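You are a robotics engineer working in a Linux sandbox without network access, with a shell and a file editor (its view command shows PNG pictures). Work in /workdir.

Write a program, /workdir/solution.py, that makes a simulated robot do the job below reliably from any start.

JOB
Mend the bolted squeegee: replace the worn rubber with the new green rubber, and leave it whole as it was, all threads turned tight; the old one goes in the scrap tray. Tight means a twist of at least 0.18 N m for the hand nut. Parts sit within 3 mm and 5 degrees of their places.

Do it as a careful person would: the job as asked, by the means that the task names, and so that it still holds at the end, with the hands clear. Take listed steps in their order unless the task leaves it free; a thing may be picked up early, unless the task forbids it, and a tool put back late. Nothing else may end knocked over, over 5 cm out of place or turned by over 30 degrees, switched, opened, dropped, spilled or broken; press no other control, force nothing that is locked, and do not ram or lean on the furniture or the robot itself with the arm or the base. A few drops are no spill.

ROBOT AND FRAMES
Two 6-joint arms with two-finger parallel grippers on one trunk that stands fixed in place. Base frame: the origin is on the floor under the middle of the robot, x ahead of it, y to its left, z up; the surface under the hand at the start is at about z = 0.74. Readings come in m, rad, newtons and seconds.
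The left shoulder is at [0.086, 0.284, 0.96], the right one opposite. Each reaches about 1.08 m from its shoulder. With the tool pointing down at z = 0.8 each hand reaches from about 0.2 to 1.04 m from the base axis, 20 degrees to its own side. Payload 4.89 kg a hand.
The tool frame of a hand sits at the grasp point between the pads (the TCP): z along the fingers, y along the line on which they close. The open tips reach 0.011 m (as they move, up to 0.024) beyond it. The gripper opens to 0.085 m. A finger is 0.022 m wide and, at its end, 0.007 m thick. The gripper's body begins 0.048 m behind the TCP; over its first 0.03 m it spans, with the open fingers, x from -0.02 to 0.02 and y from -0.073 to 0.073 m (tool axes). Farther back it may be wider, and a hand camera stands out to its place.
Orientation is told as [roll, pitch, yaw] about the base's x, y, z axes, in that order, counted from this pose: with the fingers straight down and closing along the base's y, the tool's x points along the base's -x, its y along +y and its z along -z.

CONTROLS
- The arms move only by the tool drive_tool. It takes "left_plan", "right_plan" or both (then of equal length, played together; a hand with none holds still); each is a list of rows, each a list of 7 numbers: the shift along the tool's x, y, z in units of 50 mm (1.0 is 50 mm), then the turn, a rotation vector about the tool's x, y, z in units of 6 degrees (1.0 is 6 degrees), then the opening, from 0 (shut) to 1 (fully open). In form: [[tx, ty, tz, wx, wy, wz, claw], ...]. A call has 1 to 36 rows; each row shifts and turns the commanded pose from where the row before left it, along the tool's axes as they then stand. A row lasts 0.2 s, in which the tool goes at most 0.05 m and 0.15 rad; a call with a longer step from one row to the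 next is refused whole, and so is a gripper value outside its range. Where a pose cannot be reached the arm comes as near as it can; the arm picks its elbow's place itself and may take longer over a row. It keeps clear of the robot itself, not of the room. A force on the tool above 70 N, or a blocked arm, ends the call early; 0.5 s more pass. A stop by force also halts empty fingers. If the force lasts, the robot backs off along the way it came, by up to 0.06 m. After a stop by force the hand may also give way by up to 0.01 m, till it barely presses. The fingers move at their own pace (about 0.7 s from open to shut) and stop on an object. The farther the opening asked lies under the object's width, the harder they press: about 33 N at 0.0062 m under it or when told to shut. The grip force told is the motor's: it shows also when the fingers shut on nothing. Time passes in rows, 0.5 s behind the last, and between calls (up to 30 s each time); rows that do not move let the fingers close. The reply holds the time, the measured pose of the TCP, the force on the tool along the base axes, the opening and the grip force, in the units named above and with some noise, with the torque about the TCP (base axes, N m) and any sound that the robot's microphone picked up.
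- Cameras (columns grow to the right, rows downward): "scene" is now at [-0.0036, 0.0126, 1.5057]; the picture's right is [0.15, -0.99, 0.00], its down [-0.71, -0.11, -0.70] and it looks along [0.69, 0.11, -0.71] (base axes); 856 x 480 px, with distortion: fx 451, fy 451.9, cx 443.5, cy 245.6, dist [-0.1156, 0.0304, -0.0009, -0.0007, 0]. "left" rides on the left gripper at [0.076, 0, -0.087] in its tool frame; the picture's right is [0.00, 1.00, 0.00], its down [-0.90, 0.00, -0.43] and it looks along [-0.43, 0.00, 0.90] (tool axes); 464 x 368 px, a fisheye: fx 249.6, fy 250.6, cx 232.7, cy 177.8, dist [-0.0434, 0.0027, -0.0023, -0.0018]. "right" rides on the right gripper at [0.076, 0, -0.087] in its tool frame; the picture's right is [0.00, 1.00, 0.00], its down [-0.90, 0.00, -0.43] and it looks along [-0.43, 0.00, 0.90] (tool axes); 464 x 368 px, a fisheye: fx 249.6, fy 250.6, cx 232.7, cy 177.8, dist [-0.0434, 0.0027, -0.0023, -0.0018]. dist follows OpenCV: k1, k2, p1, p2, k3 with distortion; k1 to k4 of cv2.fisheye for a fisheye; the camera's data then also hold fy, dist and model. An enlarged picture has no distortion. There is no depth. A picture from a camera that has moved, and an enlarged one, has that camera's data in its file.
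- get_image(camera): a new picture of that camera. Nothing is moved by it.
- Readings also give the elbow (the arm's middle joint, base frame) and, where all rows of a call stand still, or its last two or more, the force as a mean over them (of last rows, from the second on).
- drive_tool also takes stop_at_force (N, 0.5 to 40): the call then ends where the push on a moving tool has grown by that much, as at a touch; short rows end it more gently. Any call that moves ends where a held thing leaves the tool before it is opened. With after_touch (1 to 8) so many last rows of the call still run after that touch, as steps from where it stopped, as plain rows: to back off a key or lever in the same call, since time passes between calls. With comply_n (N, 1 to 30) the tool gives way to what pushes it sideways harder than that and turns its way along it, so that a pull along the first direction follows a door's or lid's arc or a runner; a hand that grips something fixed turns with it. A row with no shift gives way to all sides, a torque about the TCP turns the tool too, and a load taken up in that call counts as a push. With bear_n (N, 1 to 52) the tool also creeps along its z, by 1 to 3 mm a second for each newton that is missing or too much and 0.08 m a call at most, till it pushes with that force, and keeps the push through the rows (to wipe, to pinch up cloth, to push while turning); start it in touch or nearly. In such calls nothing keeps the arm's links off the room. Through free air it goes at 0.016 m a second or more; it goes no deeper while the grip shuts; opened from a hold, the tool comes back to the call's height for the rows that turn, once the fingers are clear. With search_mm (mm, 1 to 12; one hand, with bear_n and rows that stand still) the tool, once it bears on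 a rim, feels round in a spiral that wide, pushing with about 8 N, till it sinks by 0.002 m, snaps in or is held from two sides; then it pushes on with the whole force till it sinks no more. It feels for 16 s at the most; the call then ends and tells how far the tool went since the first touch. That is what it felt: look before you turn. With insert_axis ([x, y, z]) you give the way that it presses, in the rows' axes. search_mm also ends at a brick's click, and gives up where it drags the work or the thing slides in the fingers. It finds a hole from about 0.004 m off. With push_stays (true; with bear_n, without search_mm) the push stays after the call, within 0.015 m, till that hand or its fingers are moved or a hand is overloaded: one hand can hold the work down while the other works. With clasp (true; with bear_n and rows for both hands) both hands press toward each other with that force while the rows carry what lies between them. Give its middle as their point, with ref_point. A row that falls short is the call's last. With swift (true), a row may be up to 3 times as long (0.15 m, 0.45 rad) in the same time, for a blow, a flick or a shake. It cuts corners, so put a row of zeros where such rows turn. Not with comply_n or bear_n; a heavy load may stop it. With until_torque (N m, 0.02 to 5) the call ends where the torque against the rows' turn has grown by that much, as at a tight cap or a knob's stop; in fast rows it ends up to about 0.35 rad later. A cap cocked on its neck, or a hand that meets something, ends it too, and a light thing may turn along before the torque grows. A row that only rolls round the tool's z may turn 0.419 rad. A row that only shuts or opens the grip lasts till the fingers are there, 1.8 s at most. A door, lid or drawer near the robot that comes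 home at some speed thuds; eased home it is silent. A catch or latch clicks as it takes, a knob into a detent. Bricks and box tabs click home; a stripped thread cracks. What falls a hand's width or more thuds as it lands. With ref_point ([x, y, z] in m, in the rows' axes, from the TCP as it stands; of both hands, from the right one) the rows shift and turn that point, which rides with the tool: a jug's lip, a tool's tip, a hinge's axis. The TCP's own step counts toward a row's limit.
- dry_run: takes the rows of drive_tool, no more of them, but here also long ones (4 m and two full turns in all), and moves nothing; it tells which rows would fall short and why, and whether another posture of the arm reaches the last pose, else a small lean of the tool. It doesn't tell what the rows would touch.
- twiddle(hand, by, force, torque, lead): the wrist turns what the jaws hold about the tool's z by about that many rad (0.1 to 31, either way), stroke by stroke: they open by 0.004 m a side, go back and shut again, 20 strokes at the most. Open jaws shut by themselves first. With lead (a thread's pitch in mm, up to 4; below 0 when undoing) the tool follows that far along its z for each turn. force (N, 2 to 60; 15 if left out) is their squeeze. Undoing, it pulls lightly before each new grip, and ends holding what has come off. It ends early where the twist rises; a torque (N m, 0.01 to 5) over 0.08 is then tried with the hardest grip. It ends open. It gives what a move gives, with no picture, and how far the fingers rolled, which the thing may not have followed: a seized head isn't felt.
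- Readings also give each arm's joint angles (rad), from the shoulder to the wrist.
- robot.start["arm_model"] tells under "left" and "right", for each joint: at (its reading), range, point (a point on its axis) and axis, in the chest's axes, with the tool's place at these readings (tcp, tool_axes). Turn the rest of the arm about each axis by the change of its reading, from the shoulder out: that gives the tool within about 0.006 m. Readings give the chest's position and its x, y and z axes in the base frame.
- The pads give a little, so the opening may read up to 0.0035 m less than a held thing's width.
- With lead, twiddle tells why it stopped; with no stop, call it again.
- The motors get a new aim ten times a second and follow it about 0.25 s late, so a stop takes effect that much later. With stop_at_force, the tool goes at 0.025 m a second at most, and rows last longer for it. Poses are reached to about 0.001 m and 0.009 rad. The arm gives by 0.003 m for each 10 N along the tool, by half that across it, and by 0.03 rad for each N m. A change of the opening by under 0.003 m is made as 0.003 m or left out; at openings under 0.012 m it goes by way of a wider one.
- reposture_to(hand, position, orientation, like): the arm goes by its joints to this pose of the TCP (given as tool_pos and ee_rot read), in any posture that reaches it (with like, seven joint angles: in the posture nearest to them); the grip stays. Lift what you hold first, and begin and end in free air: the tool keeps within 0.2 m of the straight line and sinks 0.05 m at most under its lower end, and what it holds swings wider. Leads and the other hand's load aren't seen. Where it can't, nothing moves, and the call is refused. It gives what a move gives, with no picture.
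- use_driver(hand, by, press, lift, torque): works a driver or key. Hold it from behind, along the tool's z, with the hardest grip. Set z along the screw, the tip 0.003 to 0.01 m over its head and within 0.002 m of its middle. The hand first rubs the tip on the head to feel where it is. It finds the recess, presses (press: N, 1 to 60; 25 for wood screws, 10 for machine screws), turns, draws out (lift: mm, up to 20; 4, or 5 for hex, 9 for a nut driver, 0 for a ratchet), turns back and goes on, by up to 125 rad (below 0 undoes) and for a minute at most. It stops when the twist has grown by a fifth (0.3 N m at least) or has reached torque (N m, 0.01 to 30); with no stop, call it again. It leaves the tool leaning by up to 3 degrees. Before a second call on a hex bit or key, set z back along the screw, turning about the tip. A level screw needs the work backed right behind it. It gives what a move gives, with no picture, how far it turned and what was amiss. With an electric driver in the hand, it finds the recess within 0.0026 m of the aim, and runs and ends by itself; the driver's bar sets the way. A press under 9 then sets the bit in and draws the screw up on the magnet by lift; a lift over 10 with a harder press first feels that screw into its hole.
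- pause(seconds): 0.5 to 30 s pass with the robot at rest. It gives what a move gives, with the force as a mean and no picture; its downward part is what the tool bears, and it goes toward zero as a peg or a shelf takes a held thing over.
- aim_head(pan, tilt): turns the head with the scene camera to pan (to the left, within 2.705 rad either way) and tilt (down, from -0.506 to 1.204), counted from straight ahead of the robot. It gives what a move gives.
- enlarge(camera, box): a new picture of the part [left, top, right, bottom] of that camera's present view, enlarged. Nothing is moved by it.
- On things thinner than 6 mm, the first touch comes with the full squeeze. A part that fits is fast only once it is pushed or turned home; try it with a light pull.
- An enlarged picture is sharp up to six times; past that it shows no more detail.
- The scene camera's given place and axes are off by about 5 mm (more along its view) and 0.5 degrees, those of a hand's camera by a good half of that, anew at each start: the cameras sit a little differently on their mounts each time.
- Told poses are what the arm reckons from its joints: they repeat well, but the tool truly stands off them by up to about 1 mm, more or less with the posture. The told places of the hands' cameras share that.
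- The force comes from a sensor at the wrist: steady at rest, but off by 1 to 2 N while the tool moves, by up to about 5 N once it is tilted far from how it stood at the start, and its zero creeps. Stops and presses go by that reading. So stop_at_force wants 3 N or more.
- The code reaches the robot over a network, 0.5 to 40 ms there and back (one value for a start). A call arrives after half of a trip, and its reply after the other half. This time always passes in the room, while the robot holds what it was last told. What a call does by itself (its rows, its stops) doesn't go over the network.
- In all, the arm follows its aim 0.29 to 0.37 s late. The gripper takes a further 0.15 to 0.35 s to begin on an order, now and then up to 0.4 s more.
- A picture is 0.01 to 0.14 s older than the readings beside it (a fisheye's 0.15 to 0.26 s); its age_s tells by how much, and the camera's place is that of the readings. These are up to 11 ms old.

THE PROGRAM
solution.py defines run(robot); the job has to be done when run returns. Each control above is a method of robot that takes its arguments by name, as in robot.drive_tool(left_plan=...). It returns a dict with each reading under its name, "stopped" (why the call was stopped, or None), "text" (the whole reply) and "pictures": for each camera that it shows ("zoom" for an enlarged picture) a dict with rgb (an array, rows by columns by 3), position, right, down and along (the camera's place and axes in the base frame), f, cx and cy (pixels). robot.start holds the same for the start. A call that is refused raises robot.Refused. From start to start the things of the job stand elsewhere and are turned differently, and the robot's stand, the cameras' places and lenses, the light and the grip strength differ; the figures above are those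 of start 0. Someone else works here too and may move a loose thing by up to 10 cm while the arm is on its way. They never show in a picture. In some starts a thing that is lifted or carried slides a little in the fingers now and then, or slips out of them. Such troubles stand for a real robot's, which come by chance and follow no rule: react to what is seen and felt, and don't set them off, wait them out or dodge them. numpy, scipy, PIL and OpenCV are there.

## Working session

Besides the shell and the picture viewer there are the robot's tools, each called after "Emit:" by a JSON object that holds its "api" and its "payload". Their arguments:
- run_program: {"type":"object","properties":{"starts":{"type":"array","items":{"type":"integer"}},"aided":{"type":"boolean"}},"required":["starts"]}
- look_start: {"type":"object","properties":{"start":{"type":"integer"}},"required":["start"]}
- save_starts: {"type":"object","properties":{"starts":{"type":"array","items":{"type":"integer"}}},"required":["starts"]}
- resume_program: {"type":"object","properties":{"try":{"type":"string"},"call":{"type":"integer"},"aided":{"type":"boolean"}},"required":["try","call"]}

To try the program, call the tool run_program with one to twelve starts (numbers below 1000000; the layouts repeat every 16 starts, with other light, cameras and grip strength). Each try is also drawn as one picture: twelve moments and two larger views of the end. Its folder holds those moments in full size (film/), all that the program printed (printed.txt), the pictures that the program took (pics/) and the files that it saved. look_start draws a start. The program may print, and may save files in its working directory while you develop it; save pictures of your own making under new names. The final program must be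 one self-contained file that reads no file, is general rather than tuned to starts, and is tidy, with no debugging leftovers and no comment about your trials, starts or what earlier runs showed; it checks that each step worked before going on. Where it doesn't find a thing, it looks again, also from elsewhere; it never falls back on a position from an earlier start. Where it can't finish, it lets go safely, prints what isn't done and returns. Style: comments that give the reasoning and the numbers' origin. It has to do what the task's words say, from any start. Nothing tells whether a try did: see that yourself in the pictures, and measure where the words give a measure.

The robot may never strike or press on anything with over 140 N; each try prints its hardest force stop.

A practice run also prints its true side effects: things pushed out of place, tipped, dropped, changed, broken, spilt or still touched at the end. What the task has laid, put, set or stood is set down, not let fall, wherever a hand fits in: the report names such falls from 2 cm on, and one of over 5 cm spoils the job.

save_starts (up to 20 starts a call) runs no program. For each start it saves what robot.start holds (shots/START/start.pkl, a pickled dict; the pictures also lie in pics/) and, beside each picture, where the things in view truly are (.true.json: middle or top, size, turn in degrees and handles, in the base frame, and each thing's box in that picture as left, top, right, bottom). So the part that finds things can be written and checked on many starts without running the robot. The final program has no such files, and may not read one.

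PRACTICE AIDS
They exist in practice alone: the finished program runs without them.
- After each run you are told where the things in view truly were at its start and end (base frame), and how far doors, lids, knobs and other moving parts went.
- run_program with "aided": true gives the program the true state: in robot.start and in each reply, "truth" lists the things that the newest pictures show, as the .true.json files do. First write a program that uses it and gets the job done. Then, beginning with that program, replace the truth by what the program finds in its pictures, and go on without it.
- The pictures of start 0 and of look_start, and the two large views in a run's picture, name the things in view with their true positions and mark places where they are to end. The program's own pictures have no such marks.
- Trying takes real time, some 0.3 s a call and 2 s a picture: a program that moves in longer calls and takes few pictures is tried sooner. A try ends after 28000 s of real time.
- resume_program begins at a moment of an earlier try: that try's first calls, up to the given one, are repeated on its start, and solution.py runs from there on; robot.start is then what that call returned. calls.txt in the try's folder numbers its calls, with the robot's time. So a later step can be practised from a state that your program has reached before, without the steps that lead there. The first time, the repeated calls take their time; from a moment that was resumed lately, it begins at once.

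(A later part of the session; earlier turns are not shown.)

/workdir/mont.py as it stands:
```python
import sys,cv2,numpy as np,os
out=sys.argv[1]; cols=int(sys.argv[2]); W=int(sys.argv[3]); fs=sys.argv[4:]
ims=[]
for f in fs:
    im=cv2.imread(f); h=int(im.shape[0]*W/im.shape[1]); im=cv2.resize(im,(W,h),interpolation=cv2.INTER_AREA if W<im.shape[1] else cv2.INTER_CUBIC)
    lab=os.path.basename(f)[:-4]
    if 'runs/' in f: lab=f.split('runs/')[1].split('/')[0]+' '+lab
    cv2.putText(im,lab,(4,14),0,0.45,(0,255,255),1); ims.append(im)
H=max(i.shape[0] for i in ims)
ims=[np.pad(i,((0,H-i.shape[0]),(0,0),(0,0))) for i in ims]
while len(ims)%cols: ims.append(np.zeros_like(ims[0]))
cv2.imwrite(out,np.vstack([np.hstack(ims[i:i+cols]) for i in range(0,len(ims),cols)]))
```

```bash
cd /workdir && md5sum solution.py solution_051.py && wc -l solution.py && python -m py_compile solution.py && echo ok && grep -nE "open\(|pickle|truth|imwrite|\.save\(|DEBUG|start [0-9]+|trial" solution.py | head -20; ls runs | tail -15; python mont.py tmp/end.png 4 400 $(for n in $(seq 74 85); do ls runs/051_start$n/pics/*left*.png | sort -V | tail -1; done)
```

```text
882c9ee8a4a1449763854acae8606ae4  solution.py
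882c9ee8a4a1449763854acae8606ae4  solution_051.py
1501 solution.py
ok
418:        def misses(trial):
419:            pose = nudged(guess, trial[:6])
421:                np.sum((view.project(carried(pose, points), nudged(camera, trial[6:])) - seen) * normals, axis=1)
050_start1065
050_start1095
050_start70
051_start74
051_start75
051_start76
051_start77
051_start78
051_start79
051_start80
051_start81
051_start82
051_start83
051_start84
051_start85
```

View /workdir/tmp/end.png

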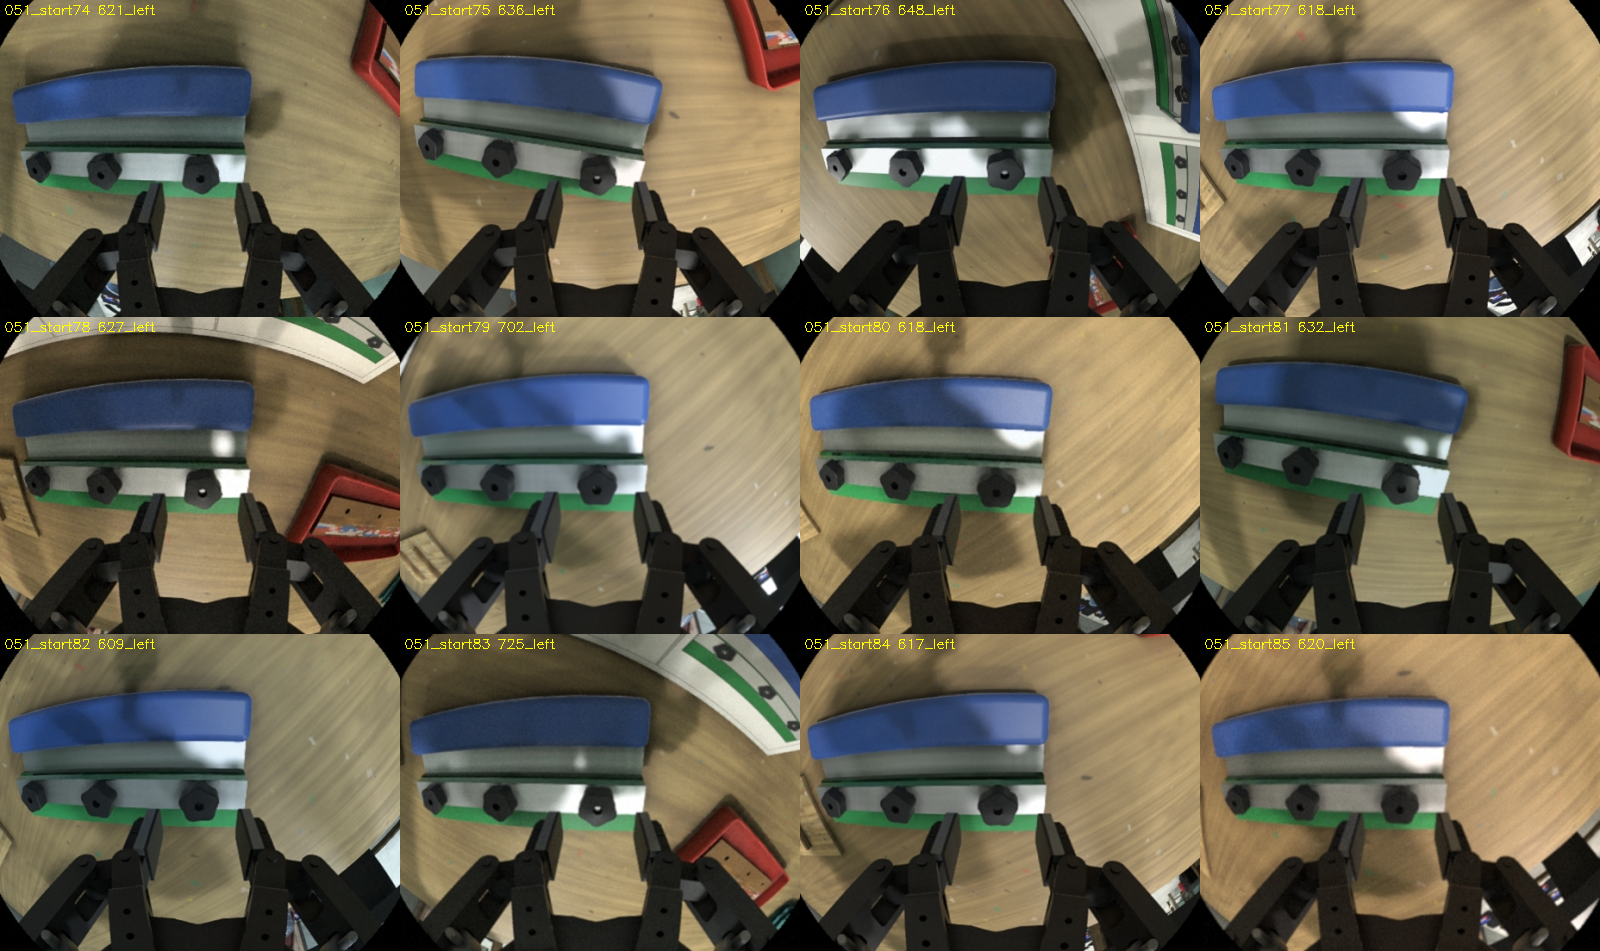

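```bash
cd /workdir && for n in $(seq 74 85); do echo "== $n"; cut -c1-170 runs/051_start$n/printed.txt | head -14; done
```

```text
== 74
Twist on the first nut: 0.35 N m.
Twist on the second nut: 0.31 N m.
Twist on the third nut: 0.34 N m.
The squeegee is mended.
== 75
Twist on the first nut: 0.31 N m.
Twist on the second nut: 0.37 N m.
Twist on the third nut: 0.31 N m.
The squeegee is mended.
== 76
Once more: the fingers did not close on the first nut.
Twist on the first nut: 0.35 N m.
Twist on the second nut: 0.36 N m.
Twist on the third nut: 0.30 N m.
The squeegee is mended.
== 77
Twist on the first nut: 0.33 N m.
Twist on the second nut: 0.34 N m.
Twist on the third nut: 0.32 N m.
The squeegee is mended.
== 78
Twist on the first nut: 0.32 N m.
Twist on the second nut: 0.36 N m.
Twist on the third nut: 0.34 N m.
The squeegee is mended.
== 79
Once more: the worn rubber slipped out of the fingers.
Once more: the worn rubber was laid flat, to be taken squarely.
Once more: the worn rubber slipped out of the fingers.
Twist on the first nut: 0.31 N m.
Twist on the second nut: 0.32 N m.
Twist on the third nut: 0.31 N m.
The squeegee is mended.
== 80
Twist on the first nut: 0.39 N m.
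Twist on the second nut: 0.32 N m.
Twist on the third nut: 0.29 N m.
The squeegee is mended.
== 81
Twist on the first nut: 0.32 N m.
Twist on the second nut: 0.33 N m.
Looking for the third nut.
Twist on the third nut: 0.30 N m.
The squeegee is mended.
== 82
Twist on the first nut: 0.30 N m.
Twist on the second nut: 0.37 N m.
Twist on the third nut: 0.32 N m.
The squeegee is mended.
== 83
Once more: the third nut slipped out of the fingers.
Looking for the third nut.
Turning over the third nut.
Turning over the third nut.
Twist on the first nut: 0.32 N m.
Twist on the second nut: 0.32 N m.
Twist on the third nut: 0.41 N m.
The squeegee is mended.
== 84
Looking for the scrap tray.
Twist on the first nut: 0.31 N m.
Twist on the second nut: 0.31 N m.
Twist on the third nut: 0.30 N m.
The squeegee is mended.
== 85
Once more: the worn rubber slipped out of the fingers.
Once more: the clamp bar slipped out of the fingers.
Twist on the first nut: 0.26 N m.
Twist on the second nut: 0.31 N m.
Twist on the third nut: 0.36 N m.
The squeegee is mended.
```

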